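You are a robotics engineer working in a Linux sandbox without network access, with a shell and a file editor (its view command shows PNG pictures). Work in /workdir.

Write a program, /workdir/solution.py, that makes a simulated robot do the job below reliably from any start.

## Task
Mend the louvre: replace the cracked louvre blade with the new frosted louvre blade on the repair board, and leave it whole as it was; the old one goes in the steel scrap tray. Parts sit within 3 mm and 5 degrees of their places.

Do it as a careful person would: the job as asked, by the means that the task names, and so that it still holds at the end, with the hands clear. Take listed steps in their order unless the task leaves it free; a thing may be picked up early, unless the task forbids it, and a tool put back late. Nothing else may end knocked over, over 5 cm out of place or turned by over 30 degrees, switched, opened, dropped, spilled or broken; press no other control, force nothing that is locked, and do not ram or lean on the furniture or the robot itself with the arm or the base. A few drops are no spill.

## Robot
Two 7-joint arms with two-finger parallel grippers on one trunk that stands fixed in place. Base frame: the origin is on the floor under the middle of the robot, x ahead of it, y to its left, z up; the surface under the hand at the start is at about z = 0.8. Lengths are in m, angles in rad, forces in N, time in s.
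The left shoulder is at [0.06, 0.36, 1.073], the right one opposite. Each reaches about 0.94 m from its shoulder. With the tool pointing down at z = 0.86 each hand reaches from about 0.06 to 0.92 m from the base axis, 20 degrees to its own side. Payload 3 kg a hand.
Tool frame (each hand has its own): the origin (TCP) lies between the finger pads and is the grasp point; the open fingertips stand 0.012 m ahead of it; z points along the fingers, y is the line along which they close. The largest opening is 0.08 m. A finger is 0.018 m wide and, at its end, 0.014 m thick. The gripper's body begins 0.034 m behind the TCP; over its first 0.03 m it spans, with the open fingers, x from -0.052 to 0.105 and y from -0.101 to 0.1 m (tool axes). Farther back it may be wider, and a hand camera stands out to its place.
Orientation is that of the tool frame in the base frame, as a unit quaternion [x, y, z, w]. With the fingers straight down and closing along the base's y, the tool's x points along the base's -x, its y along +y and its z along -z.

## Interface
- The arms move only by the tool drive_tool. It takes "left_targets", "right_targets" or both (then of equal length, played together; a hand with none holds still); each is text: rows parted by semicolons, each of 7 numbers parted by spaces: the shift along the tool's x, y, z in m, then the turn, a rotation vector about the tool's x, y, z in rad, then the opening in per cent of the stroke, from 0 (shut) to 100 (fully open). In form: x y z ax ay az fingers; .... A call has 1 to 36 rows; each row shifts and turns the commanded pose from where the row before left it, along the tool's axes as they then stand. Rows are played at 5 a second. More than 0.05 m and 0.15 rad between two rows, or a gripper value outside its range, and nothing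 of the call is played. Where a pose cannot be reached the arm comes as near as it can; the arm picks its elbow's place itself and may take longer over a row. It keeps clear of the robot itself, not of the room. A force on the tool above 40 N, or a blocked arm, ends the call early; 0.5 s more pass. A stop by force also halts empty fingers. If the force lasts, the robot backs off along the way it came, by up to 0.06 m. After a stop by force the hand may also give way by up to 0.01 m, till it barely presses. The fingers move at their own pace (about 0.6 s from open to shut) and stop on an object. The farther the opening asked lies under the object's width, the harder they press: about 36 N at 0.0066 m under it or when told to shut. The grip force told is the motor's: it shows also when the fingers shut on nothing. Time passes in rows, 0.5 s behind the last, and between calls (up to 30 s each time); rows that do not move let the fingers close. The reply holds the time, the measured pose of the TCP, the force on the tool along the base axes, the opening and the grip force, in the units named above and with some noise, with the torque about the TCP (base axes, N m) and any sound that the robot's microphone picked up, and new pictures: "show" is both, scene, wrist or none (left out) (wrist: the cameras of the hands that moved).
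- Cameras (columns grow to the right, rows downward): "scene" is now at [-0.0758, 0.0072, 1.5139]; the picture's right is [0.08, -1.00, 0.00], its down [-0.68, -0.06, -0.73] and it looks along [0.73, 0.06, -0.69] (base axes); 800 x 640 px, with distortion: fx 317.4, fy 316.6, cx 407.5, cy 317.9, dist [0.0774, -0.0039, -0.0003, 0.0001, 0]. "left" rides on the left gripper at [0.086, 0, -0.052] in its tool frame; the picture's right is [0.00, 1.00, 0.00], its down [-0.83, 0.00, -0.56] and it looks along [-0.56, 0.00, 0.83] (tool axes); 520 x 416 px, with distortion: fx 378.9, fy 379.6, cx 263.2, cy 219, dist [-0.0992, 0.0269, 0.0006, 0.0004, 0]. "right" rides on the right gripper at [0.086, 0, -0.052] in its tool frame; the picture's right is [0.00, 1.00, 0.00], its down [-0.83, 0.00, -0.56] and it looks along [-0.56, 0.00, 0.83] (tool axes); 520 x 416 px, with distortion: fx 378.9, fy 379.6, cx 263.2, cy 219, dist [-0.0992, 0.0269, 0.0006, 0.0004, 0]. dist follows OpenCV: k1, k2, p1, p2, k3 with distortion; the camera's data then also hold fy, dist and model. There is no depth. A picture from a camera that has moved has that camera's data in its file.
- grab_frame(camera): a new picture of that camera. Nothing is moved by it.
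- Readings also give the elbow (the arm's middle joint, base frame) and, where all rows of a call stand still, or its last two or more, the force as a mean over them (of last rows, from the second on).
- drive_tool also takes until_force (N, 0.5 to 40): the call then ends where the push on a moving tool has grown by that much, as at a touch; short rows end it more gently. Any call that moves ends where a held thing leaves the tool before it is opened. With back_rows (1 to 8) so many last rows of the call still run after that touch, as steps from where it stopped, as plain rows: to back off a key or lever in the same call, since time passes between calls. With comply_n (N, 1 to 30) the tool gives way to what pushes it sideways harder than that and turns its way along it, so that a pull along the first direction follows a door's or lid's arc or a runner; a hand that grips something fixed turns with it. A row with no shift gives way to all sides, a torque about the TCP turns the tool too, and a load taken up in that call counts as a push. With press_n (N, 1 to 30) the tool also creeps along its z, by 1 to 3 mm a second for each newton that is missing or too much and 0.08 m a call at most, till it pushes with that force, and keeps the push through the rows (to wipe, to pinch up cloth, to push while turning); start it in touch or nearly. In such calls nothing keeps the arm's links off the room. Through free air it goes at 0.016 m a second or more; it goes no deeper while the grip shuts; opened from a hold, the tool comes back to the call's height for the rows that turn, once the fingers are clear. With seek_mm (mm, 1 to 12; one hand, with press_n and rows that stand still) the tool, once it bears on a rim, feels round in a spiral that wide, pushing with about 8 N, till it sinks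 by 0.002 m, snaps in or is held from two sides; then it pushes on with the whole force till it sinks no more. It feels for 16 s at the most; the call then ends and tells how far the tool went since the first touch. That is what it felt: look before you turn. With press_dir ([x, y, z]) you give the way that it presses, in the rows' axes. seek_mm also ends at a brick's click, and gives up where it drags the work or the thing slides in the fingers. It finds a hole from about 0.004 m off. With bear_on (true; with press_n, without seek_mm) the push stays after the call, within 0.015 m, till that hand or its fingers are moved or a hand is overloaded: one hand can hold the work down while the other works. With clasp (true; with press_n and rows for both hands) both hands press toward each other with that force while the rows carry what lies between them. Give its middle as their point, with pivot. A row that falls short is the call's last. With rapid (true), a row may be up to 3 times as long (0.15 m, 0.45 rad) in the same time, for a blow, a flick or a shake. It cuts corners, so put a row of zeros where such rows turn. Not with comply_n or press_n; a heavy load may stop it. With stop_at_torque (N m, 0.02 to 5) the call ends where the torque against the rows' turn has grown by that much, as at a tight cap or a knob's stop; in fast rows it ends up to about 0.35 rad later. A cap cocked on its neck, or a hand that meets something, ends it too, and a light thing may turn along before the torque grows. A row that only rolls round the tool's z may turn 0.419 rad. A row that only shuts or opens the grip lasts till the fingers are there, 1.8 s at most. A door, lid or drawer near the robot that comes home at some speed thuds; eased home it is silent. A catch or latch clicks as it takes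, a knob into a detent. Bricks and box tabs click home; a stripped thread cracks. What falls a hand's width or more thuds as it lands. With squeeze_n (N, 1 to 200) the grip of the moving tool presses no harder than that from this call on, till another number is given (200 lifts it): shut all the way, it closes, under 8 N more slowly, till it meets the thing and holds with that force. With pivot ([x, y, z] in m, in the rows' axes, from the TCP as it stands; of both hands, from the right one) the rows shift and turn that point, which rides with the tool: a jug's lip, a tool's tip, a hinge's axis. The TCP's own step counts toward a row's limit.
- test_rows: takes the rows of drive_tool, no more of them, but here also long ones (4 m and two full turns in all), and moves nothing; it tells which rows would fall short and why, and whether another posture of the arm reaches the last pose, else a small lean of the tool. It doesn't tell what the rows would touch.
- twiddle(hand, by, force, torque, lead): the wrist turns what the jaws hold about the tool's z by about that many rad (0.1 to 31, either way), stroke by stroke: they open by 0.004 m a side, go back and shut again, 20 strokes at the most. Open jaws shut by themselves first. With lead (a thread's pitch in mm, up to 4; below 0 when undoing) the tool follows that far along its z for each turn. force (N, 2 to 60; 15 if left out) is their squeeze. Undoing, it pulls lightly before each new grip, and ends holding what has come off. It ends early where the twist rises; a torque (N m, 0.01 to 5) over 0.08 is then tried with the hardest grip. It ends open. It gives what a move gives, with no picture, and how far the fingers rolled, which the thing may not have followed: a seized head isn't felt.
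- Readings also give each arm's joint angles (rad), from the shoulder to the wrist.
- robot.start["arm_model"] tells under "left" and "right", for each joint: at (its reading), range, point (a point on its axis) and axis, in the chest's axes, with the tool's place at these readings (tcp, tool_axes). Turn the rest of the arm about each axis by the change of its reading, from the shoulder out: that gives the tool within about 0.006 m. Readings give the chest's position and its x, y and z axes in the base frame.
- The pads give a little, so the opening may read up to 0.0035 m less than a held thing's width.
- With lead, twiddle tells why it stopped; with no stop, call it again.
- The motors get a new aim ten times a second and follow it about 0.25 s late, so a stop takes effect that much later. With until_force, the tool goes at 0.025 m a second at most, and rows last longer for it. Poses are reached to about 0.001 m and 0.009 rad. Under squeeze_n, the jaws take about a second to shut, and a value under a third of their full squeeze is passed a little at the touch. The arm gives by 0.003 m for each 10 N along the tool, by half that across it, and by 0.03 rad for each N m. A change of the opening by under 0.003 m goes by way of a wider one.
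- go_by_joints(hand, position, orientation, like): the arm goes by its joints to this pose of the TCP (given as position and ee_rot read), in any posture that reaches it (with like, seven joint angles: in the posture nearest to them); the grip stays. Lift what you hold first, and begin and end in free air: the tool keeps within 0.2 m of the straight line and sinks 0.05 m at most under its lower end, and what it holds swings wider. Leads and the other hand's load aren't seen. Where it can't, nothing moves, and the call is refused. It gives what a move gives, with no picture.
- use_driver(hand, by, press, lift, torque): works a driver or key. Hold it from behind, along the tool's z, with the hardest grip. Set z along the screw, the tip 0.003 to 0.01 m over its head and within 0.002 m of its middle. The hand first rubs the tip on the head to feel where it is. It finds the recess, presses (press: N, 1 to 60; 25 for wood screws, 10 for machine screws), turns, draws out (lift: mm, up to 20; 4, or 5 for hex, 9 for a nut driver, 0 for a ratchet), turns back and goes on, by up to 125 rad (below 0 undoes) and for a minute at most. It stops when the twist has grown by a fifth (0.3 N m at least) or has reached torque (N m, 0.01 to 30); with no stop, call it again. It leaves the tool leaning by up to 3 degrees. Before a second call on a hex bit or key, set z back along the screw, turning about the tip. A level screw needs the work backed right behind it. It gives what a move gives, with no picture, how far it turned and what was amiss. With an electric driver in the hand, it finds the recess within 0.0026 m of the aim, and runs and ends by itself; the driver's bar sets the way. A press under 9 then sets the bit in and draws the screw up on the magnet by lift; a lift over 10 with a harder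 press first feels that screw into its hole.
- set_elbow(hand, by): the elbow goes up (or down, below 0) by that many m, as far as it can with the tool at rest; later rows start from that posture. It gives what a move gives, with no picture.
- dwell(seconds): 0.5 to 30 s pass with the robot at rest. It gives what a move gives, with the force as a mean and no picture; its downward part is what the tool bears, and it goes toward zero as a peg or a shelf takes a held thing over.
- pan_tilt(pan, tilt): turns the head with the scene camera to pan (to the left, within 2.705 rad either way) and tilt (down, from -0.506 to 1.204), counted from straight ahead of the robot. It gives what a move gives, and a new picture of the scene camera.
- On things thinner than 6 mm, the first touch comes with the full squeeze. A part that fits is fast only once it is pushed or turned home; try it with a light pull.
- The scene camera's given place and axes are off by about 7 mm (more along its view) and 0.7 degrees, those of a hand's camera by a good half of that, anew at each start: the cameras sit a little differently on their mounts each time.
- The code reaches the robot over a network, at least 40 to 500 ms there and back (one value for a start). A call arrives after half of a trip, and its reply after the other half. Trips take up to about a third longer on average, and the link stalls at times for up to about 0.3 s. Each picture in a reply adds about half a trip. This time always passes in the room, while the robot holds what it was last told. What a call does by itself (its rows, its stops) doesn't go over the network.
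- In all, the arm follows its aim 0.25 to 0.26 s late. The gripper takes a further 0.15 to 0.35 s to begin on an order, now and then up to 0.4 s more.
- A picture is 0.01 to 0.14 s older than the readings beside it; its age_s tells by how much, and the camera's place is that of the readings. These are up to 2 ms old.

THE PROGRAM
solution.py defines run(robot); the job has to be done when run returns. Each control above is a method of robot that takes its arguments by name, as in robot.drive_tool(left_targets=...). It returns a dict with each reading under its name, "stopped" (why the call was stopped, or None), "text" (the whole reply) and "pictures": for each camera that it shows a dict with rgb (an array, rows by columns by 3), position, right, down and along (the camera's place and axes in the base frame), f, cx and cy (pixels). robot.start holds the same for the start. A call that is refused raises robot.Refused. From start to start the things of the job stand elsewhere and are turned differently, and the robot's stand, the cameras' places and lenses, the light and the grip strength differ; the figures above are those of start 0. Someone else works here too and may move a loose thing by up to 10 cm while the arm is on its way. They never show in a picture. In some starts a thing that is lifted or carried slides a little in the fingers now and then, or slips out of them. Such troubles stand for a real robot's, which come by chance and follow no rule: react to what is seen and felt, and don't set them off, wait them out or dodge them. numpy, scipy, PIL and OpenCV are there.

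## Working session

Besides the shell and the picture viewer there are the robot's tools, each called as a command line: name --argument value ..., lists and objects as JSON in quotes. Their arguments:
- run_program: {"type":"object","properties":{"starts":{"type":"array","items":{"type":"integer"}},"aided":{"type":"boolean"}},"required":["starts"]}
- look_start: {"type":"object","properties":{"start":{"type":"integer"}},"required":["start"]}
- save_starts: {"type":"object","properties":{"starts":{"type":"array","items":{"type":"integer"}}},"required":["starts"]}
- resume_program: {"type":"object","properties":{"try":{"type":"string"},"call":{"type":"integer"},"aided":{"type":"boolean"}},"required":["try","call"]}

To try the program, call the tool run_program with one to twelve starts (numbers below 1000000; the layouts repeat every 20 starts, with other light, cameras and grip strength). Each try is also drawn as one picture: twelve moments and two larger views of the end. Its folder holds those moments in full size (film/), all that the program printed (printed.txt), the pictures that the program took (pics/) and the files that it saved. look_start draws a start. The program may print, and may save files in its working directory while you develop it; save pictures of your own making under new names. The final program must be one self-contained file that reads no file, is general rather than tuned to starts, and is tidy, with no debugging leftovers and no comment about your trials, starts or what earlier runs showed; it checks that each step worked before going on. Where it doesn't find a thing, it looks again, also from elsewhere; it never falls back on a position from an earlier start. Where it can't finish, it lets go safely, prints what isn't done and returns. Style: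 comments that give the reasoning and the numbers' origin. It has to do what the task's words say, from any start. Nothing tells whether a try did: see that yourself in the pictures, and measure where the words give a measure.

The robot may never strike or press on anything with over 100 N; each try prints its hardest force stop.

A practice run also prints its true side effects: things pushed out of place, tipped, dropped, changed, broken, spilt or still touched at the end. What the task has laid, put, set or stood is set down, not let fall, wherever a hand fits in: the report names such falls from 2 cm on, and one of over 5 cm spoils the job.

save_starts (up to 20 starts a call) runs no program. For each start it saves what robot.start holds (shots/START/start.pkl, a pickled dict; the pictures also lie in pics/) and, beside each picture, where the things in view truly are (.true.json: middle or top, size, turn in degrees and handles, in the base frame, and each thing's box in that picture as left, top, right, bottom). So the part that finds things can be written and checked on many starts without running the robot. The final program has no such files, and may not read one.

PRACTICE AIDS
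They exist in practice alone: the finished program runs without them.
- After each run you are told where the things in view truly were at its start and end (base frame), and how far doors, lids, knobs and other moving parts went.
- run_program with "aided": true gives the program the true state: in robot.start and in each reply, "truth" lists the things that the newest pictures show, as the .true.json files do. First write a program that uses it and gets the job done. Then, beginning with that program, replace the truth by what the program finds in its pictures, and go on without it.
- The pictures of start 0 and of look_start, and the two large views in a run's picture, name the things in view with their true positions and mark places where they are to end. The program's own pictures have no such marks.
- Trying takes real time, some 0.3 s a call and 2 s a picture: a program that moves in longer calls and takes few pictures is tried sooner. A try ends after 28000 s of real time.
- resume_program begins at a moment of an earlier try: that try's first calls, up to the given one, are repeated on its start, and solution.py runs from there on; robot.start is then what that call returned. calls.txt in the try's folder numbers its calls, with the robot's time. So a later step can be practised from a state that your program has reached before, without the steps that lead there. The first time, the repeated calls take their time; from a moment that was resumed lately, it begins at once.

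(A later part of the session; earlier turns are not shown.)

```bash
cd /workdir; cat src/d_job.py
```

```text
# ---------------------------------------------------------------- the job

KEEPER_WIDTH = 0.016
BLADE_THICKNESS = 0.005
# A part in the fingers may slide or turn between the pads, but they keep its middle plane.
HELD = (4 * MM, 4 * MM, 0.7 * MM, 0.006, 0.006, 0.06)
# The keeper is held from above, as deep as the gripper's body allows (4 mm over its top).
ON_KEEPER = shift(z=0.211) @ DOWN
# Blades are carried with the TCP this far inside their edge, so that a slide doesn't lose them.
DEPTH = 0.015
# The blade above and the frame's head overhang a slot. A hand in line with the slot has to keep its
# TCP this far in front of the seated blade; it reaches DEPTH only by pointing flatter than the slot.
STANDOFF, FLATTER = 0.015, 20 * DEG
# So light a pinch lets the hand turn against a blade in the rails, and still holds its 1.7 N.
PINCH = 6


def attempts(problem, count=3):
    """The tries of a loop that is left on success; it fails if they run out."""
    yield from range(count)
    raise Failed(problem)


def at_blade(hand, depth, flatter=0.0):
    """The tool in a blade's frame: fingers across its front edge, the TCP depth inside that edge.
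    Each hand turns its camera to its own side, which its wrist reaches with the elbow up."""
    return shift(x=depth - BLADE_HALF_WIDTH) @ turned(EY, -flatter) @ tool_axes(EX, hand.out * EZ)


def leaning(angle):
    """The tool pointing left and down at this angle, its camera toward the robot."""
    return tool_axes((0, np.cos(angle), -np.sin(angle)), (0, np.sin(angle), np.cos(angle)))


class Job:
    def __init__(self, robot):
        self.robot = robot
        self.left, self.right = Hand(robot, "left"), Hand(robot, "right")
        self.mounts = {camera: mount_prior(0.2 * MM, 0.0007) for camera in ("left", "right")}
        self.louvre = self.rack = self.tray = self.slot = None
        self.blades, self.keeper_in = {0, 1, 2}, True
        self.faults = []

    @property
    def louvre_boxes(self):
        return louvre_shape(self.blades, self.keeper_in)

    @property
    def seat(self):
        return self.louvre @ SEATS[self.slot]

    def other(self, hand):
        return self.left if hand is self.right else self.right

    def loads(self, but=None):
        return [b for hand in (self.left, self.right) if hand is not but for b in placed(hand.held, hand.load)]

    # ------------------------------------------------------------ places for the hands

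    def rest(self, hand):
        """Up and out of the other arm's way."""
        middle = 0.0 if self.louvre is None else self.louvre[1, 3]
        hand.go(pose((0.40, middle + 0.36 * hand.out, 1.2)) @ DOWN)

    def way_round(self, hand):
        """From in front of the slots to beside the louvre, a blade's half length clear of it."""
        return [self.louvre @ shift(-0.13, 0, 0.25) @ turned(EY, 75 * DEG) @ at_blade(hand, BLADE_HALF_WIDTH),
                self.louvre @ pose((-0.145, 0.12 * hand.out, 0.27), (0, 0, -45 * DEG * hand.out)) @ DOWN]

    def aside(self, hand):
        """Where a hand waits with the keeper, its camera on the slots."""
        return self.louvre @ pose((-0.13, 0.21 * hand.out, 0.37), (0, 0, -25 * DEG * hand.out)) @ DOWN

    # ------------------------------------------------------------ looking

    def look(self, hand):
        picture = self.robot.grab_frame(camera=hand.side)["pictures"][hand.side]
        return View(hand.side, picture, self.mounts[hand.side][0], hand.shape[:4] + self.other(hand).shape)

    def locate(self, view, boxes, guess, others=()):
        """A standing thing's pose, or None: fitted from where it was, else sought ever wider round
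        there. A right fit has 0.7 to 0.9 of its outline borne out, a wrong one 0.35 at most."""
        others = [*others, *self.loads()]
        target = Target(boxes, guess, STANDING)
        fit([view], [target], self.mounts, others=others)
        if view.support(target.shape, others) > 0.62 and difference(guess, target.pose)[0] < 2 * MM:
            return levelled(target.pose, BOARD_Z)
        for reach, swing in ((0.02, 4 * DEG), (0.12, 30 * DEG)):
            if find(view, target, self.mounts, (reach, reach, 0), swing, others) > 0.5:
                return levelled(target.pose, BOARD_Z)
        return None

    def see_louvre(self, hand):
        """Bring the louvre's pose up to date, from farther back if need be; returns the view."""
        for attempt in attempts("the louvre was not seen"):
            if attempt:
                hand.go(hand.aim @ shift(z=-0.04))
            view = self.look(hand)
            found = self.locate(view, self.louvre_boxes, self.louvre)
            if found is not None:
                self.louvre = found
                return view

    def approach(self, hand, place):
        """Go to a place by the louvre and look, until the louvre is where it was expected."""
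        for _ in attempts("the louvre keeps moving"):
            hand.go(self.louvre @ place)
            self.see_louvre(hand)
            if difference(hand.pose, self.louvre @ place)[0] < 0.012:
                return

    def measure(self, holder):
        """Find out how the load lies in holder's fingers now, and where the louvre is."""
        for attempt in attempts("the part in the fingers was not seen"):
            if attempt:
                self.other(holder).go(shift(z=0.02) @ self.other(holder).aim)
            across, own = self.see_louvre(self.other(holder)), self.look(holder)
            louvre = Target(self.louvre_boxes, self.louvre, STANDING)
            pads = holder.pose @ PADS
            in_pads = levelled(inv(pads) @ holder.held, 0)
            part = Target(placed(in_pads, holder.load), pads, HELD)
            if fit_part(own, across, louvre, part, self.mounts, self.loads(but=holder), seek=True) > 0.5:
                self.louvre, holder.grip = louvre.pose, inv(holder.pose) @ part.pose @ in_pads
                return

    def sits(self, hand, boxes, place):
        """Whether a part that is not yet counted to the louvre is within the task's 3 mm and
        5 degrees of its place there."""
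        across, own = self.see_louvre(self.other(hand)), self.look(hand)
        louvre = Target(self.louvre_boxes, self.louvre, STANDING)
        part = Target(boxes, self.louvre @ place, (2 * MM, 2 * MM, 2 * MM, 0.02, 0.02, 0.02))
        support = fit_part(own, across, louvre, part, self.mounts, self.loads(but=hand), seek=False)
        distance, angle = difference(louvre.pose @ place, part.pose)
        return support > 0.4 and distance < 3 * MM and angle < 5 * DEG

    def glance(self):
        """Rough places from the head's camera. The rack is to the louvre's left, and the tray on
        the other side of the board, 0.42 m from the rack."""
        reply = self.robot.start
        for attempt in attempts("no louvre was seen", 4):
            if attempt:
                self.rest(self.left)
                self.rest(self.right)
                reply = self.robot.pan_tilt(pan=(0.0, 0.3, -0.3)[attempt - 1], tilt=0.8)
            scene = View("scene", reply["pictures"]["scene"], np.zeros(6))
            self.louvre = spot_louvre(scene)
            if self.louvre is not None:
                break
        self.rack = search(scene, RACK + RACK_BLOCK + placed(RACK_SEAT, BLADE), pose(self.louvre[:3, 3] + 0.2 * EY),
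                           (0.12, 0.10, 0), 15 * DEG, placed(self.louvre, self.louvre_boxes), keep=1)[0]
        self.tray = self.rack @ shift(y=-0.42)

    def survey(self):
        """Each hand looks at the louvre from above and along the slots. That gives its place, the
        cracked blade and, as the parts have only 1 mm of play, how each camera sits on its mount."""
        self.glance()
        self.rest(self.left)
        views, places = [], []
        for hand in (self.right, self.left):
            overview = looking((-0.20, 0.06 * hand.out, 0.37), (0, 0.03 * hand.out, 0.11), EX)
            near = shift(y=0.03 * hand.out) @ SEATS[1] @ at_blade(hand, -0.11)
            for place in (overview, near):
                view, found = self.first_look(hand, place)
                views.append(view)
                places.append(found)
            hand.go(self.louvre @ shift(-0.13, 0.04 * hand.out, 0.33) @ DOWN)
            if hand is self.right:
                self.rest(hand)
        place, errors = hand_eye(views, places)
        louvre = Target(self.louvre_boxes, place, STANDING)
        guesses = {side: (error, np.diag(HAND_MOUNT ** 2)) for side, error in errors.items()}
        self.mounts = fit(views, [louvre], guesses, (2.5, 1.5, 1.5))
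        self.louvre = levelled(louvre.pose, BOARD_Z)
        self.slot = cracked_slot(views[::2], self.louvre)
        for hand, pair in ((self.right, views[:2]), (self.left, views[2:])):
            first, second = (off_centre(view, STROKE) for view in pair)
            if abs(first - second) < 0.6 * MM:
                hand.centre((first + second) / 2)

    def first_look(self, hand, place):
        """A view from a place by the louvre, and the louvre's pose in it with height and tilt
        left free, since the camera's error is not known yet."""
        fine = (0.012, 0.012, 0.008), 2 * DEG
        for attempt in attempts("the louvre was not seen"):
            hand.go(self.louvre @ shift(0, 0.01 * attempt * hand.out, 0.015 * attempt) @ place, opening=STROKE)
            view = self.look(hand)
            louvre = Target(self.louvre_boxes, self.louvre, (20 * MM, 20 * MM, 6 * MM, 0.01, 0.01, 0.2))
            for reach, swing in (fine, ((0.03, 0.03, 0.008), 5 * DEG), ((0.12, 0.12, 0), 30 * DEG), fine):
                if find(view, louvre, self.mounts, reach, swing) > 0.62:
                    self.louvre = levelled(louvre.pose, BOARD_Z)
                    return view, louvre.pose

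    # ------------------------------------------------------------ the keeper

    def lift_keeper(self, hand):
        top = KEEPER_SEAT @ ON_KEEPER
        hand.go(self.louvre @ shift(-0.04, 0, 0.08) @ top, opening=0.04)
        for _ in attempts("the keeper could not be gripped"):
            self.approach(hand, shift(z=0.06) @ top)
            hand.go(self.louvre @ shift(z=0.048) @ top)
            hand.settle()
            if not hand.feel(self.louvre @ top):
                hand.fingers(0)
                if hand.take(KEEPER, self.louvre @ KEEPER_SEAT, KEEPER_WIDTH):
                    break
                hand.fingers(0.04)
        self.keeper_in = False
        # Socket and pin let go after 12 mm; the rest of the lift allows for a slide in the fingers.
        hand.go(shift(z=0.024) @ hand.aim, step=0.006)
        hand.go(self.louvre @ shift(z=0.06) @ top, self.louvre @ shift(-0.08, 0, 0.08) @ top, self.aside(hand), step=0.02)

    def seat_keeper(self, hand):
        """Lower the keeper into its socket and over its pin, the other hand watching from the side."""
        other = self.other(hand)

        def holding(out, high):
            return self.louvre @ shift(-out, 0, high) @ KEEPER_SEAT @ inv(hand.grip)

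        hand.go(holding(0.08, 0.08), holding(0.03, 0.05), step=0.02)
        eye = (-0.045 - 0.025 * other.out, -0.062 + 0.283 * other.out, 0.35)
        other.go(self.louvre @ looking(eye, (-0.04, -0.062, 0.125), EZ), opening=STROKE)
        self.measure(hand)
        for _ in attempts("the keeper would not go into its socket", 4):
            hand.go(holding(0.001, SOCKET_DEPTH + 0.007), step=0.006)
            self.measure(hand)
            hand.go(holding(0, SOCKET_DEPTH + 0.005), step=0.005)
            hand.settle()
            hand.feel(holding(0, -0.003), step=2 * MM)
            if difference(hand.pose, holding(0, 0))[0] < 3.5 * MM and self.sits(hand, KEEPER, KEEPER_SEAT):
                break
            hand.go(shift(z=0.02) @ hand.aim, step=0.005)
        hand.let_go(0.04)
        hand.go(shift(z=0.06) @ hand.aim, step=0.015)
        if not self.sits(hand, KEEPER, KEEPER_SEAT):
            raise Failed("the keeper did not stay in its socket")
        self.keeper_in = True
        self.rest(other)
        self.rest(hand)

    # ------------------------------------------------------------ the cracked blade

    def pull_old_blade(self):
        hand = self.right
        hand.go(*self.way_round(hand)[::-1], self.seat @ at_blade(hand, -0.06, FLATTER / 2), opening=0.025)
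        for _ in attempts("the cracked blade could not be gripped"):
            self.approach(hand, SEATS[self.slot] @ at_blade(hand, -0.04, FLATTER / 2))
            hand.go(self.seat @ at_blade(hand, -0.02, FLATTER))
            hand.settle()
            if hand.feel(self.seat @ at_blade(hand, DEPTH, FLATTER)):
                hand.go(shift(*self.seat[:3, 0] * -0.003) @ hand.aim)
            hand.fingers(0, squeeze=PINCH)
            if hand.gap > BLADE_THICKNESS - 3 * MM:
                drawn = self.seat @ shift(x=-DEPTH - STANDOFF)
                hand.go(drawn @ at_blade(hand, DEPTH), step=0.002)
                hand.fingers(0)
                if hand.take(BLADE, drawn, BLADE_THICKNESS):
                    break
            hand.fingers(0.025)
        self.blades.remove(self.slot)
        hand.go(self.seat @ shift(x=-0.095) @ at_blade(hand, DEPTH), step=0.006)

    def see_tray(self, above):
        """Look down on the tray from above it, until two looks agree on its place."""
        last, others = None, placed(self.louvre, self.louvre_boxes)
        for attempt in attempts("the tray was not seen", 6):
            self.right.go(self.tray @ shift(0, -0.012 * (attempt % 3), 0.02 * attempt) @ above, step=0.025)
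            found = spot_tray(self.look(self.right), self.tray, others + self.loads())
            if found is not None:
                self.tray = found
                if last is not None and difference(last, found)[0] < 6 * MM and difference(last, found)[1] < 3 * DEG:
                    self.tray = between(last, found, 0.5)
                    return
            last = found

    def scrap_old_blade(self):
        """Stand the blade on the tray's floor, leaning, and let it down on the lower finger."""
        hand = self.right
        above = shift(-0.08, -0.015, 0.30) @ leaning(85 * DEG)
        hand.go(*self.way_round(hand), self.tray @ above, step=0.025)
        self.see_tray(above)
        foot = self.tray @ shift(0, TRAY_HALF_WIDTH - 0.008, TRAY_FLOOR + 0.0015)
        # The last 40 mm run along the blade's plane, so its foot lands there however far it has slid.
        touch = foot @ leaning(57 * DEG) @ shift(z=DEPTH - 2 * BLADE_HALF_WIDTH)
        hand.go(shift(z=0.08) @ touch @ shift(z=-0.04), touch @ shift(z=-0.04), step=0.02)
        hand.feel(touch @ shift(z=0.006), force=3.5)
        hand.let_go(0.011)
        steps = []
        for share in np.linspace(0, 1, 14):
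            tilt, gap = (54 - 32 * share) * DEG, min(0.028, 0.011 + 0.04 * share)
            edge = shift(0, -0.08 * np.cos(tilt), 0.08 * np.sin(tilt))
            steps.append((foot @ edge @ leaning((57 + 10 * share) * DEG) @ shift(y=gap / 2 - 0.002), gap))
        hand.play(hand.steps([steps[0][0]], 0.005) + steps)
        hand.go(hand.aim @ shift(z=-0.02), step=0.005)
        hand.go(shift(z=0.12) @ hand.aim, self.tray @ above)
        lying = self.tray @ shift(0, 0.008, TRAY_FLOOR + BLADE_THICKNESS / 2) @ turned(EZ, 90 * DEG)
        if find(self.look(hand), Target(BLADE, lying, STANDING), self.mounts, (0.025, 0.03, 0), 10 * DEG,
                placed(self.tray, TRAY)) < 0.5:
            self.faults.append("the cracked blade is not seen lying flat in the tray")
        self.rest(hand)

    # ------------------------------------------------------------ the new blade

    def see_new_blade(self):
        """The new blade's pose in its rack, or None."""
        view, others = self.look(self.left), placed(self.louvre, self.louvre_boxes)
        found = self.locate(view, RACK + RACK_BLOCK + placed(RACK_SEAT, BLADE), self.rack, others)
        if found is None:
            found = self.locate(view, RACK + RACK_BLOCK, self.rack, others)
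        if found is None:
            return None
        rack = Target(RACK + RACK_BLOCK, found, STANDING)
        blade = Target(BLADE, found @ RACK_SEAT, (0.3 * MM, 20 * MM, 1 * MM, 0.015, 0.05, 0.002))
        if find(view, blade, self.mounts, (0, 0.1, 0), 0, others + rack.shape) < 0.5:
            return None
        fit([view], [rack, blade], self.mounts, others=others)
        self.rack = levelled(rack.pose, BOARD_Z)
        return inv(self.rack) @ blade.pose

    def still_there(self, hand, boxes, place, others):
        """Whether a thing shows within a few mm of where it was last seen."""
        view, thing = self.look(hand), Target(boxes, place, (3 * MM, 3 * MM, 3 * MM, 0.015, 0.015, 0.015))
        fit([view], [thing], self.mounts, (8, 5, 3, 1.5, 1.5), others)
        return view.support(thing.shape, others) > 0.3

    def take_new_blade(self):
        hand, louvre = self.left, placed(self.louvre, self.louvre_boxes)

        def grasp(x, up=0.0, aside=0.0):
            """The tool on the blade's top edge, at x along the rack."""
            _, y, z = apply(racked, (-BLADE_HALF_WIDTH, 0, 0))
            return self.rack @ shift(x, y + aside, z - DEPTH + up) @ DOWN

        def room(x):
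            return min(clearance(placed(grasp(x, up), hand_shape(0.025)), louvre) for up in (0, 0.045))

        def grip(x):
            hand.go(grasp(x, 0.036))
            hand.settle()
            if hand.feel(grasp(x)):
                return False
            hand.fingers(0)
            # If the louvre keeps the hand from the blade's middle, the blade is drawn along the
            # rack in short strokes, as far as the rack still carries it.
            middle, wanted = racked[0, 3], np.clip(x, -0.055, 0.025)
            while abs(wanted - middle) > 0.012:
                stroke = np.clip(wanted - middle, -0.028, 0.028)
                hand.go(grasp(x, 0.001), grasp(x + stroke, 0.001), step=0.008)
                hand.fingers(0.025)
                hand.go(grasp(x), step=0.015)
                hand.fingers(0)
                middle += stroke
            return hand.take(BLADE, grasp(middle) @ inv(at_blade(hand, DEPTH)), BLADE_THICKNESS)

        for attempt in attempts("the new blade could not be found and gripped", 4):
            eye = (-0.15, 0.09 - 0.03 * (attempt % 2), 0.33 + 0.03 * attempt)
            hand.go(self.rack @ looking(eye, (0, 0, 0.04), EX), opening=STROKE)
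            racked = self.see_new_blade()
            if racked is None:
                continue
            # Places toward the robot are preferred: the wrist has more room there.
            places = sorted(np.arange(-0.08, 0.051, 0.005), key=lambda x: max(-x, 1.6 * x))
            place = next((x for x in places if room(x) > 0.008), None)
            if place is None:
                raise Failed("the louvre leaves no room to grip the new blade")
            way_in = [grasp(place, 0.16, 0.06), grasp(place, 0.045, 0.06), grasp(place, 0.045)]
            hand.go(*way_in, opening=0.025, step=0.025)
            if self.still_there(hand, RACK + RACK_BLOCK + placed(racked, BLADE), self.rack, louvre) and grip(place):
                break
            hand.fingers(0.025)
            hand.go(*way_in[::-1], step=0.025)
        # The rack lets go after 20 mm; the rest of the lift allows for a slide in the fingers.
        hand.go(grasp(place, 0.045), step=0.008)
        hand.go(grasp(place, 0.055, 0.06), grasp(place, 0.19, 0.06), grasp(-0.13, 0.20, 0.03), step=0.02)

    def insert_new_blade(self):
        hand = self.left

        def holding(out, high=0.0):
            return self.seat @ shift(-out, 0, high) @ inv(hand.grip)

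        hand.go(*self.way_round(hand)[::-1], holding(0.11), holding(0.10, 1.5 * MM), step=0.025)
        self.measure(hand)
        for _ in attempts("the new blade would not go into its slot", 4):
            hand.go(holding(0.076, 1.5 * MM), step=0.006)
            self.measure(hand)
            hand.go(holding(0.074, 1.5 * MM), step=0.005)
            hand.settle()
            # It passes high over the lower rails' ends, then sinks to the middle between the rails.
            last = STANDOFF + inv(hand.grip)[0, 3] + BLADE_HALF_WIDTH
            hand.feel(holding(0.056, 1.5 * MM), holding(0.053, 0.6 * MM), holding(last, 0.6 * MM), force=4)
            if (inv(self.seat) @ hand.held)[0, 3] > -0.04:
                break
            hand.go(shift(*self.seat[:3, 0] * -0.02) @ hand.aim, step=0.005)
        # A blade that is let go runs down its rails by itself, so it is led to within 2 mm of home.
        hand.load = []
        hand.fingers(0, squeeze=PINCH)
        hand.go(self.seat @ at_blade(hand, min(last - STANDOFF - 0.002, DEPTH), FLATTER), step=0.002)
        hand.let_go(0.025)
        clear = at_blade(hand, -0.05, FLATTER / 2)
        for attempt in attempts("the new blade would not go home"):
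            if attempt:
                hand.fingers(0)
                hand.feel(self.seat @ at_blade(hand, 0.002 - FINGERTIP, FLATTER / 2), step=1.5 * MM)
            hand.go(self.seat @ at_blade(hand, -0.02, FLATTER), self.seat @ clear, step=0.01)
            if self.sits(hand, BLADE, SEATS[self.slot]):
                break
        self.blades.add(self.slot)
        hand.go(*self.way_round(hand))
        self.rest(hand)
```

```bash
cd /workdir; cat dev/debug.py; cat dev/t19.py; cat dev/lib.py; cat dev/show.py; cat dev/slides.py; ls runs runs/*13* | head -60
```

```text
# ======== development hooks
import pickle, sys, time, traceback
np.set_printoptions(suppress=True, precision=2, linewidth=220)
_OUT = []
def _p(*a): _OUT.append(' '.join(str(x) for x in a))
def _six(p): return np.r_[p[:3, 3] * 1e3, rotvec(p) * 1e3].round(1)
def _where():
    f = sys._getframe(2); names = []
    while f:
        if isinstance(f.f_locals.get('self'), Job) and f.f_code.co_name not in ('work', 'attempt'): names.append(f'{f.f_code.co_name}:{f.f_lineno}')
        f = f.f_back
    return '/'.join(names[::-1][:2])
class _Spy:
    def __init__(s, r): s.r = r; s.start = r.start; s.Refused = r.Refused; s.n = 0; s.pics = 0; s.log = [s.strip(r.start)]; s.seen = {}; s.note(r.start); s.last = r.start
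    def strip(s, rep): return {k: ({c: {a: b for a, b in p.items() if a != 'rgb'} for c, p in v.items()} if k == 'pictures' else v) for k, v in rep.items()}
    def note(s, rep):
        for t in rep.get('truth') or []:
            nm = t['name']
            if nm in ('louvre frame', 'steel scrap tray', 'repair board'):
                v = np.array(list(t.get('centre', t.get('top')))[:2] + [t['yaw'] / 1000]) * 1e3
                if nm not in s.seen or np.abs(v - s.seen[nm]).max() > 1.5: _p('   TRUTH', nm, v); s.seen[nm] = v
    def __getattr__(s, k):
        fn = getattr(s.r, k)
        def call(**a):
            rep = fn(**a); s.n += 1; s.pics += len(rep['pictures']); s.last = rep; s.log.append(s.strip(rep)); s.note(rep)
            if rep['pictures']: _p('   pic', s.pics, list(rep['pictures']), 'call', s.n)
            snd = [l for l in rep['text'].split('\n') if any(w in l for w in ('sound', 'hear', 'microphone', 'short', 'reach'))]
            if snd: _p('   SAID', s.n, snd)
            return rep
        return call
_play = Hand.play
def _play2(self, steps, **o):
    r = _play(self, steps, **o); rep = self.robot.last; s = self.side
    _p(f"#{self.robot.n} t{rep['clock']} {_where()} {s[0]} rows {len(steps)} at {self.pose[:3,3]*1e3} err {_six(inv(steps[-1][0]) @ self.pose)} F {rep[s+'_contact_force']} gap {self.gap} q {np.round(rep[s+'_joint angles'],1)}", (r or '')[:110])
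    return r
Hand.play = _play2
_fit, _find, _IN = fit, find, []
def _note(kind, views, targets, oth, t0):
    for t in targets:
        rest = [b for u in targets if u is not t for b in u.shape] + oth
        _p('  ', kind, _where(), [v.camera[0] + str(getattr(v, 'n', '')) for v in views], len(t.boxes), 'at', t.pose[:3, 3] * 1e3, round(heading(t.pose) / DEG, 2), 'moved', _six(inv(t.guess) @ t.pose), 'sup', [round(v.support(t.shape, rest), 2) for v in views], '%.1fs' % (time.time() - t0))
    _FITS.append(([(getattr(v, 'n', 0), v.camera, v.mount, v.in_the_way) for v in views], [(t.boxes, t.guess, t.spread, t.pose) for t in targets], oth))
def fit(views, targets, mounts, *a, **k):
    t0 = time.time(); r = _fit(views, targets, mounts, *a, **k)
    if _IN: return r
    _note('fit', views, targets, list(k.get('others', a[1] if len(a) > 1 else ())), t0)
    if len(views) > 2: _p('   mounts', {c: (m[0] * 1e3, np.sqrt(np.diag(m[1])) * 1e3) for c, m in r.items() if c != 'scene'})
    return r
def find(view, target, mounts, reach, swing, others=(), *a, **k):
    t0 = time.time(); _IN.append(1)
    try: r = _find(view, target, mounts, reach, swing, others, *a, **k)
    finally: _IN.pop()
    _note('find%.0f' % (reach[0] * 1e3), [view], [target], list(others), t0)
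    return r
_FITS = []
_vinit = View.__init__
def _vinit2(self, *a, **k): _vinit(self, *a, **k); self.n = _SPY[0].pics if _SPY else 0
View.__init__ = _vinit2
_finit = Failed.__init__
def _finit2(self, *a): _finit(self, *a); _p('   FAILED', _where(), a)
Failed.__init__ = _finit2
_SPY = []
_run = run
def run(robot):
    spy = _Spy(robot); _SPY[:] = [spy]
    try: _run(spy)
    except Exception: traceback.print_exc(file=sys.stdout)
    pickle.dump((spy.log, _FITS), open('log.pkl', 'wb')); open('dbg.txt', 'w').write('\n'.join(_OUT) + '\n')
from lib import *
def told(p): return pose(p['position'],Rotation.from_matrix(np.column_stack([p['right'],p['down'],p['along']])).as_matrix())
def tool(r,s): return pose(r[s+'_position'],Rotation.from_quat(r[s+'_ee_rot']).as_matrix())
for i in (0,1,2,3,10,13,18,100,101,110,113):
    r=pickle.load(open(f'/workdir/shots/{i}/start.pkl','rb'))
    print(i,[six(inv(tool(r,s))@told(r['pictures'][s])@inv(CAMERA_ON_TOOL)) for s in('left','right')])
for run in sys.argv[1:]:
    d,fs,(log,fits)=runpics(run); r=log[0]; n=0; out=[]
    for r1 in log[1:]:
        r={**r,**r1}
        for s,p in r1['pictures'].items():
            n+=1; e=six(inv(tool(r,s))@told(p)@inv(CAMERA_ON_TOOL)); out.append('%d%s %.1f/%.0f'%(n,s[0],np.linalg.norm(e[:3]),np.linalg.norm(e[3:])))
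    print(run,' '.join(out))
print(log[2].keys(),[l.keys() for l in log if l['pictures']][1],[l['text'] for l in log if l['pictures']][1][:600])
import sys,json,glob,pickle,time
import numpy as np, cv2
np.set_printoptions(suppress=True,precision=2,linewidth=200)
exec(''.join(open(f).read() for f in sorted(glob.glob('/workdir/src/[a-y]_*.py'))))
def loadpic(f):
    d=json.load(open(f[:-4]+'.json')); d={k:(np.array(v) if isinstance(v,list) else v) for k,v in d.items()}
    d['rgb']=cv2.imread(f)[:,:,::-1].copy(); return d
def truth(i):
    t=json.load(open(f'/workdir/shots/{i%20}/pics/000_scene.true.json'))['things']
    g=lambda n:[x for x in t if x['name']==n]
    fr=g('louvre frame')[0]; nb=[b for b in g('frosted louvre blade') if b['tilt']>80][0]; tr=g('steel scrap tray')[0]
    P=lambda c,y: pose((c[0],c[1],BOARD_Z),(0,0,y*DEG))
    return P(fr['centre'],fr['yaw']+90),P(nb['centre'],nb['yaw']),P(tr['top'],tr['yaw']+90)
def xyy(p): return np.array([p[0,3]*1e3,p[1,3]*1e3,heading(p)/DEG])
def overlay(v,shapes,s=2):
    im=cv2.resize((255*(np.clip(v.rgb[:,:,::-1],0,255)/255.)**0.8).astype(np.uint8),None,fx=s,fy=s,interpolation=cv2.INTER_CUBIC)
    cols=[(255,0,255),(0,255,0),(255,255,0),(0,255,255)]
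    for k,sh in enumerate(shapes):
        for x,y in v.outline(sh,[b for o in shapes if o is not sh for b in o],0.0015)[1]: im[int((y+.5)*s),int((x+.5)*s)]=cols[k%4]
    return im
def runpics(run):
    d='/workdir/runs/%03d_start%s'%(int(run.split('/')[0]),run.split('/')[1])
    fs=sorted(glob.glob(d+'/pics/*.png'))[2:]
    return d,fs,pickle.load(open(d+'/log.pkl','rb'))
def runview(fs,n,mount=None,way=None):
    cam=fs[n].split('_')[-1][:-4]
    v=View(cam,loadpic(fs[n]),np.zeros(6) if mount is None else mount)
    v.in_the_way=list(way) if way is not None else placed(v.told@inv(CAMERA_ON_TOOL),hand_shape(0.08)[:4]) if cam!='scene' else []
    return v
def six(p): return np.r_[p[:3,3]*1e3,rotvec(p)*1e3].round(1)
# show.py run [call numbers...] : overlays of the last fit on each picture
from lib import *
import os
run='/workdir/runs/%03d_start%s'%(int(sys.argv[1].split('/')[0]),sys.argv[1].split('/')[1])
log,fits=pickle.load(open(run+'/log.pkl','rb'))
want=[a for a in sys.argv[2:] if not a.startswith('-')]
opt={a[1]:a[2:] for a in sys.argv[2:] if a.startswith('-')}
s=float(opt.get('s',1.2)); cols=int(opt.get('c',3))
ims=[]
for k,f in enumerate(sorted(glob.glob(run+'/pics/*.png'))):
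    cam=os.path.basename(f)[:-4].split('_')[1]; n=max(0,k-2)
    if (want and str(n) not in want) or (not want and n==0): continue
    use=[(v,F) for F in fits for v in F[0] if v[0]==n and v[1]==cam]
    if use and 'r' not in opt:
        v,F=use[-1]; V=View(cam,loadpic(f),v[2],list(v[3])+list(F[2])); im=overlay(V,[placed(t[3],t[0]) for t in F[1]],s)
    else: im=overlay(View(cam,loadpic(f),np.zeros(6)),[],s)
    im=cv2.resize(im,(int(520*s),int(416*s)),interpolation=cv2.INTER_AREA)
    cv2.putText(im,f'{n} {cam}',(4,16),0,0.6,(0,255,255),2); ims.append(im)
cols=min(cols,len(ims))
while len(ims)%cols: ims.append(ims[0]*0)
cv2.imwrite('/workdir/v/m.png',np.vstack([np.hstack(ims[i:i+cols]) for i in range(0,len(ims),cols)]))
from lib import *
for run in sys.argv[1:]:
    d,fs,(log,fits)=runpics(run); print('==',run); last={}
    r={}
    for n,r1 in enumerate(log):
        r={**r,**r1}
        if not r.get('truth') or not r['pictures']: continue
        for s in('left','right'):
            if not 0.003<r[s+'_finger_gap']<0.018: last.pop(s,None); continue
            T=pose(r[s+'_position'],Rotation.from_quat(r[s+'_ee_rot']).as_matrix()); want='keeper' if r[s+'_finger_gap']>0.012 else 'blade'
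            c=[(apply(inv(T),t['centre'])*1e3,t) for t in r['truth'] if want in t['name'] and 'centre' in t]
            if not c: continue
            p,t=min(c,key=lambda x:np.linalg.norm(x[0]))
            if np.linalg.norm(p)<160 and (s not in last or np.abs(p-last[s]).max()>2): print(n,r['clock'],s,want,p.round(1),'tilt',t.get('tilt'),'gap',r[s+'_finger_gap'],'F',r[s+'_gripper_force']); last[s]=p
runs:
002_start1
003_start0
004_start0
005_start0
006_start0
007_start0
008_start0
008_start10
008_start14
008_start15
009_start21
009_start22
009_start30
009_start34
009_start35
009_start37
011_start30
011_start33
011_start37
011_start38
012_start30
013_start30
013_start33
013_start37
013_start38

runs/013_start30:
calls.txt
dbg.txt
film
film.png
log.pkl
pics
printed.txt
solution.py

runs/013_start33:
calls.txt
dbg.txt
film
film.png
log.pkl
pics
printed.txt
solution.py

runs/013_start37:
calls.txt
dbg.txt
film
film.png
log.pkl
pics
printed.txt
solution.py

runs/013_start38:
calls.txt
dbg.txt
```

```bash
cd /workdir/dev; OMP_NUM_THREADS=1 python3 t19.py 13/30 13/33 13/38 | cut -c1-900; grep -v "^   pic" ../runs/013_start30/dbg.txt | cut -c1-260 | tail -60
```

```text
0 [array([-0.2,  0.5,  1.6, -0.2, -0.1,  0.4]), array([ 0.4, -0. , -0.3, -0.2, -0.1,  0.4])]
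1 [array([ 1.3,  0.2,  1.8,  0.3, -1.1,  0.5]), array([ 0.3,  0.1, -0.7,  0.3, -1.3,  0.4])]
2 [array([ 0. ,  1.1,  1.8, -1. , -1.2,  1.5]), array([ 0.4, -0.2, -0.8, -0.8, -1.2,  1.5])]
3 [array([-0.7,  0.1,  2.2,  0.4, -2.4,  1. ]), array([ 0.6, -0.1, -0.6,  0.6, -2.2,  1.3])]
10 [array([-0.6, -0.4,  2.1, -0.5, -0.2,  1.1]), array([ 0.6,  0. , -0.5, -0.6, -0.6,  1.2])]
13 [array([ 1.2,  0.7,  1.8,  0.5, -0.9, -0.6]), array([-0.2,  0.3, -0.5,  0. , -1.1, -0.6])]
18 [array([ 0.9, -0.4,  1.7, -0.8, -1.1, -0.4]), array([ 0.1,  0.2, -0.3, -1. , -1.1, -0.8])]
100 [array([ 1.3,  0.1,  1.6, -1.3, -1. ,  0.4]), array([ 0.2, -0.2, -0.6, -1.4, -1.3,  0.2])]
101 [array([ 1.6,  0.6,  2.1,  0.2, -0.9, -1.4]), array([-0. ,  0. , -0.4,  0.1, -0.6, -1.4])]
110 [array([ 0.9, -1.3,  2. ,  1.3, -0.9,  0.6]), array([ 0.3, -0. , -0.5,  1.3, -1.3,  0.9])]
113 [array([ 1. ,  0.4,  1.6,  0.2,  0.7, -1.4]), array([ 0.4,  0. , -0.3, -0.5,  1.5, -2.2])]
13/30 1r 0.2/2 2r 0.9/2 3l 2.5/3 4l 2.6/2 5l 2.5/3 6r 0.9/3 7r 0.5/3 8r 0.6/2 9r 0.4/3 10r 1.3/4 11l 2.6/3 12r 1.0/4 13l 2.4/3 14r 1.1/4 15l 2.3/4 16r 1.1/4 17l 2.2/4 18r 0.7/4 19l 2.4/4 20l 2.3/2 21r 0.4/3 22l 2.6/3 23r 0.3/3 24l 2.7/4 25r 0.4/3 26l 2.6/3 27r 0.4/3 28l 2.5/1 29r 0.4/3 30l 2.7/4
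13/33 1r 0.9/2 2r 0.8/1 3l 1.7/1 4l 1.9/1 5l 2.2/2 6r 0.7/2 7r 0.6/2 8r 0.8/2 9r 0.9/1 10r 0.6/2 11l 2.2/1 12r 0.5/2 13l 2.1/1 14r 0.5/2 15l 2.0/2 16r 0.5/2 17l 2.4/1 18r 0.9/1 19l 1.9/1 20l 2.3/2 21r 0.5/2 22l 2.3/3 23r 0.6/2 24l 2.8/3 25r 0.5/2 26l 1.8/2 27l 2.1/2 28r 0.9/2 29l 2.3/2 30r 1.0/2 31l 2.2/2 32r 0.9/2 33l 2.1/2 34r 0.7/1
13/38 1r 0.8/3 2r 0.9/2 3l 2.2/2 4l 2.3/3 5l 2.1/3 6r 0.6/3 7r 0.9/3 8r 0.9/3 9r 0.7/2 10r 0.5/3 11l 2.2/3 12r 0.5/3 13l 2.0/3 14r 0.5/3 15l 2.2/2 16r 0.6/3 17l 2.2/2 18r 1.1/2 19l 2.1/3 20l 2.2/3 21r 1.0/3 22l 2.0/3 23r 0.8/3 24l 1.7/3 25r 0.9/3 26l 2.3/4 27l 2.2/3 28r 1.0/3 29l 2.1/3 30r 0.6/2 31l 2.1/3 32r 0.7/3 33l 2.2/3 34r 0.6/3
dict_keys(['stopped', 'text', 'clock', 'left_position', 'left_ee_rot', 'left_contact_force', 'left_ft_torque', 'left_finger_gap', 'left_gripper_force', 'left_joint angles', 'left_elbow', 'right_position', 'right_ee_rot', 'right_contact_force', 'right_ft_torque', 'right_finger_gap', 'right_gripper_force', 'right_joint angles', 'right_elbow', "right joints allow a turn about the tool's z of", 'chest position', 'chest axes', 'head pan, tilt', 'truth', 'pictures']) dict_keys(['stopped', 'text', 'taken', 'truth', 'pictures']) taken
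#77 t180.5 take_new_blade:1043 l rows 2 at [285.42 177.05 917.3 ] err [-0.5 -0.3  0.1  0.  -2.   3.1] F [0.1, 0.1, -1.8] gap 0.0251 q [-0.4 -1.4  1.3  2.9  1.3  1.4 -0.1] 
#78 t183.7 take_new_blade:1043 l rows 13 at [284.82 176.95 881.  ] err [ 0.1 -0.4  0.4 -0.  -0.   3.1] F [0.3, 0.2, -0.8] gap 0.0251 q [-0.4 -1.3  1.5  2.9  1.4  1.4 -0.2] 
#79 t185.5 take_new_blade:1043 l rows 4 at [284.71 176.95 880.89] err [ 0.2 -0.4  0.5  2.   0.   1.1] F [1.3, 0.6, -0.5] gap 0.0051 q [-0.4 -1.3  1.5  2.9  1.4  1.4 -0.2] 
#80 t187.2 take_new_blade:1043 l rows 6 at [257.72 176.35 881.19] err [-0.8 -0.   1.2  2.  -2.   3.1] F [0.6, -0.9, 0.1] gap 0.0051 q [-0.3 -1.4  1.4  3.   1.4  1.4 -0.1] 
#81 t189.0 take_new_blade:1043 l rows 4 at [257.72 176.35 881.19] err [-0.8 -0.   1.2  2.  -2.   3.1] F [-0.1, -0.3, -0.5] gap 0.0251 q [-0.3 -1.4  1.4  3.   1.4  1.4 -0.1] 
#82 t190.2 take_new_blade:1043 l rows 3 at [285.22 177.75 879.29] err [-0.3  0.4  2.1  2.   0.   3.1] F [0.2, -0.1, -0.6] gap 0.0251 q [-0.4 -1.4  1.5  2.9  1.4  1.4 -0.2] 
#83 t191.9 take_new_blade:1043 l rows 4 at [285.42 177.45 879.29] err [-0.5  0.1  2.1  4.  -1.9  3.1] F [0.3, -0.5, -0.1] gap 0.005 q [-0.4 -1.4  1.5  2.9  1.4  1.4 -0.2] 
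#84 t193.7 take_new_blade:1043 l rows 6 at [259.31 176.35 880.39] err [-0.7 -0.1  2.   2.   2.   1.1] F [-0.5, 0.8, -1.5] gap 0.005 q [-0.3 -1.4  1.5  3.   1.4  1.4 -0.1] 
#85 t195.4 take_new_blade:1043 l rows 4 at [259.01 176.35 881.08] err [-0.4 -0.1  1.4  6.1 -3.9  1.1] F [0.2, 0.0, 0.1] gap 0.0252 q [-0.3 -1.4  1.5  3.   1.4  1.4 -0.1] 
#86 t196.6 take_new_blade:1043 l rows 3 at [284.81 177.35 881.08] err [ 0.1  0.   0.4  6.1 -3.9  1.1] F [-0.5, 0.5, -0.1] gap 0.0252 q [-0.4 -1.3  1.5  2.9  1.4  1.4 -0.2] 
#87 t198.3 take_new_blade:1043 l rows 4 at [284.81 177.35 881.08] err [ 0.1  0.   0.4  6.1 -3.9  1.1] F [0.3, -0.5, -0.2] gap 0.005 q [-0.4 -1.3  1.5  2.9  1.4  1.4 -0.2] 
#88 t200.3 take_new_blade:1048 l rows 7 at [283.21 177.85 925.49] err [ 1.7  0.6  0.9  4.1 -3.9  1.1] F [0.2, 0.4, -1.5] gap 0.005 q [-0.4 -1.4  1.3  2.9  1.3  1.5 -0.1] 
#89 t204.1 take_new_blade:1049 l rows 16 at [ 228.51  207.35 1080.59] err [ 0.3  2.   0.8  4.1 -3.9  1.1] F [1.4, -0.5, -2.0] gap 0.005 q [-0.3 -1.5  0.7  2.8  0.7  1.8 -0. ] 
#90 t209.3 insert_new_blade:1057 l rows 23 at [ 243.49   32.46 1002.28] err [ 1.2  0.4 -0.4 -4.   1.  -4.3] F [0.0, -0.4, -2.1] gap 0.005 q [ 0.2 -1.4  1.6  2.9  1.1  0.5 -1. ] 
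   fit insert_new_blade:1058/measure:793 ['r21'] 20 at [339.97  -5.27 807.99] -9.53 moved [-0.  -0.2 -0.   0.4  0.9 -2.1] sup [0.76] 0.2s
   fit insert_new_blade:1058/measure:798 ['l22', 'r21'] 20 at [339.61  -5.05 807.88] -9.83 moved [-0.4  0.2 -0.1  0.8  2.2 -5.3] sup [0.8, 0.76] 0.4s
   find20 insert_new_blade:1058/measure:798 ['r21'] 1 at [ 240.65   30.62 1003.54] -99.68 moved [ 2.3 -2.8 -0.4 -3.9 -0.6 -6.3] sup [0.84] 0.6s
   fit insert_new_blade:1058/measure:798 ['l22', 'r21'] 20 at [339.64  -5.06 807.88] -9.88 moved [-0.4  0.2 -0.1  0.9  2.1 -6.2] sup [0.8, 0.75] 0.3s
   fit insert_new_blade:1058/measure:798 ['l22', 'r21'] 1 at [ 241.1    30.7  1002.76] -100.11 moved [ -0.2   0.8  -0.8  -5.5  -5.3 -12.4] sup [0.08, 0.82] 0.3s
#93 t212.7 insert_new_blade:1060 l rows 6 at [264.39  30.43 987.87] err [-0.  -0.4 -1.   1.7  0.4 -1.1] F [0.2, 0.2, -1.9] gap 0.005 q [ 0.1 -1.4  1.7  2.9  1.2  0.4 -1.1] 
   fit insert_new_blade:1061/measure:793 ['r23'] 20 at [339.91  -5.09 807.88] -9.5 moved [ 0.3  0.  -0.   0.4  0.3  6.8] sup [0.79] 0.2s
   fit insert_new_blade:1061/measure:798 ['l24', 'r23'] 20 at [339.6   -4.75 808.04] -9.86 moved [-0.4  0.3  0.   0.6  2.  -6.3] sup [0.82, 0.78] 0.4s
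   find20 insert_new_blade:1061/measure:798 ['r23'] 1 at [262.9   30.99 988.38] -98.86 moved [-0.3 -1.6 -0.5 -5.8  2.5 11.3] sup [0.96] 0.8s
   fit insert_new_blade:1061/measure:798 ['l24', 'r23'] 20 at [339.62  -4.76 808.05] -9.9 moved [-0.3  0.3  0.   0.6  1.9 -7. ] sup [0.82, 0.78] 0.4s
   fit insert_new_blade:1061/measure:798 ['l24', 'r23'] 1 at [263.18  31.34 987.95] -99.04 moved [-0.4  0.4 -0.7 -5.8  2.4 -4.1] sup [0.05, 0.96] 0.5s
#96 t215.8 insert_new_blade:1062 l rows 2 at [267.38  29.95 986.78] err [ 0.3  0.5 -0.9 -3.9  2.1 -2.7] F [-1.1, -0.5, -1.7] gap 0.005 q [ 0.1 -1.4  1.7  2.9  1.2  0.4 -1.1] 
#97 t216.8 insert_new_blade:1063 l rows 2 at [267.08  29.14 985.28] err [-0.5 -0.8 -0.2 -2.6 -5.7  2.8] F [-0.4, 0.1, -1.9] gap 0.005 q [ 0.1 -1.4  1.7  2.9  1.2  0.4 -1.1] 
#98 t218.0 insert_new_blade:1066 l rows 15 at [271.48  29.14 981.58] err [  0.5  -0.2 -35.1  -2.6  -5.7   2.8] F [0.4, 0.0, -2.4] gap 0.005 q [ 0.1 -1.3  1.7  2.9  1.2  0.4 -1.1] stopped in row 3 (left hand): the force on the tool changed by as much as was ask
#99 t219.8 insert_new_blade:1069 l rows 6 at [255.98  31.54 993.58] err [-0.3  0.8  0.3  0.   0.   0. ] F [0.7, -0.7, -2.5] gap 0.005 q [ 0.2 -1.4  1.6  2.9  1.2  0.5 -1. ] 
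#100 t221.1 insert_new_blade:1060 l rows 4 at [267.09  29.55 987.68] err [-0.1  1.1  0.4 -1.8  2.6 -1. ] F [0.1, 0.2, -1.7] gap 0.005 q [ 0.1 -1.4  1.7  2.9  1.2  0.4 -1.1] 
   fit insert_new_blade:1061/measure:793 ['r25'] 20 at [339.87  -5.17 808.01] -9.52 moved [ 0.3 -0.4 -0.   0.4  0.2  6.6] sup [0.79] 0.2s
   fit insert_new_blade:1061/measure:798 ['l26', 'r25'] 20 at [340.02  -4.94 808.24] -9.88 moved [ 0.1  0.2  0.2  0.6  1.8 -6.3] sup [0.8, 0.77] 0.3s
   find20 insert_new_blade:1061/measure:798 ['r25'] 1 at [266.55  29.02 987.49] -98.96 moved [ 0.6 -0.3 -0.4 -6.2  1.8  8.8] sup [0.95] 0.9s
   fit insert_new_blade:1061/measure:798 ['l26', 'r25'] 20 at [340.05  -4.96 808.23] -9.93 moved [ 0.1  0.2  0.2  0.5  1.7 -7.1] sup [0.8, 0.77] 0.5s
   fit insert_new_blade:1061/measure:798 ['l26', 'r25'] 1 at [267.29  29.19 986.35] -99.49 moved [ -0.3   1.2  -0.9  -6.7  -2.8 -14.4] sup [0.04, 0.94] 0.5s
#103 t224.3 insert_new_blade:1062 l rows 2 at [267.89  29.53 987.38] err [-0.2  0.7 -0.1  0.7  4.2  2.1] F [0.6, 0.0, -2.0] gap 0.005 q [ 0.1 -1.4  1.7  2.9  1.2  0.4 -1.1] 
#104 t225.3 insert_new_blade:1063 l rows 2 at [267.48  29.53 986.48] err [-0.3 -0.3  0.1 -0.6  3.1  1.4] F [-0.4, 0.7, -1.7] gap 0.005 q [ 0.1 -1.4  1.7  2.9  1.2  0.4 -1.1] 
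#105 t226.7 insert_new_blade:1066 l rows 16 at [272.29  29.13 983.08] err [  0.6   0.9 -35.5   1.3   4.9   0.7] F [-1.3, 0.7, -1.9] gap 0.005 q [ 0.1 -1.3  1.7  2.9  1.2  0.4 -1.1] stopped in row 4 (left hand): the force on the tool changed by as much as was a
#106 t228.4 insert_new_blade:1069 l rows 6 at [256.38  31.63 994.58] err [-0.3  0.2  0.2 -2.  -1.8  0.7] F [-0.4, 0.1, -1.4] gap 0.005 q [ 0.2 -1.4  1.6  2.9  1.1  0.5 -1. ] 
#107 t229.8 insert_new_blade:1060 l rows 4 at [265.6   29.94 987.87] err [-0.2 -0.2 -0.3  4.   0.4 -3.4] F [0.2, -0.1, -1.0] gap 0.005 q [ 0.1 -1.3  1.7  2.9  1.2  0.4 -1.1] 
   fit insert_new_blade:1061/measure:793 ['r27'] 20 at [339.8   -5.26 808.16] -9.53 moved [-0.2 -0.3 -0.1  0.4  0.1  6.9] sup [0.78] 0.2s
   fit insert_new_blade:1061/measure:798 ['l28', 'r27'] 20 at [339.74  -4.98 808.18] -9.87 moved [-0.1  0.3  0.2  0.4  1.9 -5.9] sup [0.8, 0.77] 0.3s
   find20 insert_new_blade:1061/measure:798 ['r27'] 1 at [264.26  29.91 988.21] -98.63 moved [ 0.2 -1.3 -0.5 -5.8  1.4 14.8] sup [0.95] 0.7s
   fit insert_new_blade:1061/measure:798 ['l28', 'r27'] 20 at [339.77  -4.99 808.18] -9.91 moved [-0.1  0.3  0.2  0.4  1.8 -6.6] sup [0.81, 0.77] 0.3s
   fit insert_new_blade:1061/measure:798 ['l28', 'r27'] 1 at [264.65  30.3  987.63] -98.84 moved [-0.4  0.6 -0.8 -5.8  1.  -4.8] sup [0.05, 0.93] 0.3s
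#110 t232.5 insert_new_blade:1062 l rows 2 at [268.3   29.64 986.17] err [ 0.2  0.3  0.4  2.8 -3.1 -1.4] F [-0.1, 0.4, -2.3] gap 0.005 q [ 0.1 -1.3  1.7  2.9  1.2  0.4 -1.1] 
#111 t233.4 insert_new_blade:1063 l rows 2 at [267.49  29.74 985.77] err [ 0.2 -0.5  0.   1.7 -1.8 -0.7] F [1.1, 0.3, -2.2] gap 0.005 q [ 0.1 -1.3  1.7  2.9  1.2  0.4 -1.1] 
#112 t234.7 insert_new_blade:1066 l rows 15 at [271.69  28.84 983.07] err [  0.1   0.9 -35.8   1.7  -1.8  -0.7] F [-0.1, 0.0, -1.6] gap 0.005 q [ 0.1 -1.3  1.7  2.9  1.2  0.4 -1.1] stopped in row 4 (left hand): the force on the tool changed by as much as was a
#113 t236.5 insert_new_blade:1069 l rows 6 at [255.79  31.14 994.37] err [-0.5  0.   0.4  0.   0.   0. ] F [-0.2, -0.5, -1.4] gap 0.005 q [ 0.2 -1.4  1.6  2.9  1.1  0.4 -1. ] 
#114 t237.9 insert_new_blade:1060 l rows 4 at [266.8   30.05 987.57] err [ 0.4  0.6  0.4  3.4 -2.4 -2.7] F [-0.6, -0.3, -1.2] gap 0.005 q [ 0.1 -1.3  1.7  2.9  1.2  0.4 -1.1] 
   fit insert_new_blade:1061/measure:793 ['r29'] 20 at [339.81  -5.23 808.12] -9.54 moved [ 0.1 -0.2 -0.1  0.4  0.2  6.5] sup [0.77] 0.2s
   fit insert_new_blade:1061/measure:798 ['l30', 'r29'] 20 at [339.69  -4.75 808.11] -9.9 moved [-0.2  0.4  0.1  0.5  1.9 -6.2] sup [0.79, 0.76] 0.4s
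   find20 insert_new_blade:1061/measure:798 ['r29'] 1 at [265.83  29.7  987.67] -99.51 moved [ 0.5 -0.8 -0.4 -5.8  2.2  7. ] sup [0.96] 0.8s
   fit insert_new_blade:1061/measure:798 ['l30', 'r29'] 20 at [339.72  -4.77 808.1 ] -9.94 moved [-0.2  0.4  0.1  0.5  1.8 -7. ] sup [0.8, 0.76] 0.5s
   fit insert_new_blade:1061/measure:798 ['l30', 'r29'] 1 at [266.2   30.08 987.13] -99.76 moved [-0.4  0.6 -0.7 -5.9  1.9 -5.5] sup [0.05, 0.92] 0.5s
#117 t240.9 insert_new_blade:1062 l rows 2 at [268.1   29.84 986.37] err [ 0.1  0.5 -0.1  3.  -1.2 -0.8] F [-0.2, -0.1, -1.2] gap 0.005 q [ 0.1 -1.3  1.7  2.9  1.2  0.4 -1.1] 
#118 t241.9 insert_new_blade:1063 l rows 2 at [268.1   29.94 986.37] err [ 0.2  0.5 -0.1  3.  -1.2 -0.8] F [0.1, 0.5, -1.5] gap 0.005 q [ 0.1 -1.3  1.7  2.9  1.2  0.4 -1.1] 
#119 t243.4 insert_new_blade:1066 l rows 16 at [272.3   27.25 982.47] err [ -1.7   1.1 -34.7   3.6  -0.5  -2.1] F [-1.4, 0.4, -1.7] gap 0.005 q [ 0.1 -1.3  1.7  2.9  1.2  0.3 -1.1] stopped in row 4 (left hand): the force on the tool changed by as much as was a
#120 t244.9 insert_new_blade:1069 l rows 5 at [256.7   30.65 992.87] err [ 0.7 -0.7  1.   1.4  1.1  0.6] F [1.0, 0.0, -1.8] gap 0.005 q [ 0.2 -1.3  1.6  2.9  1.1  0.4 -1. ] 
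   FAILED insert_new_blade:1059 ('the new blade would not go into its slot',)
```

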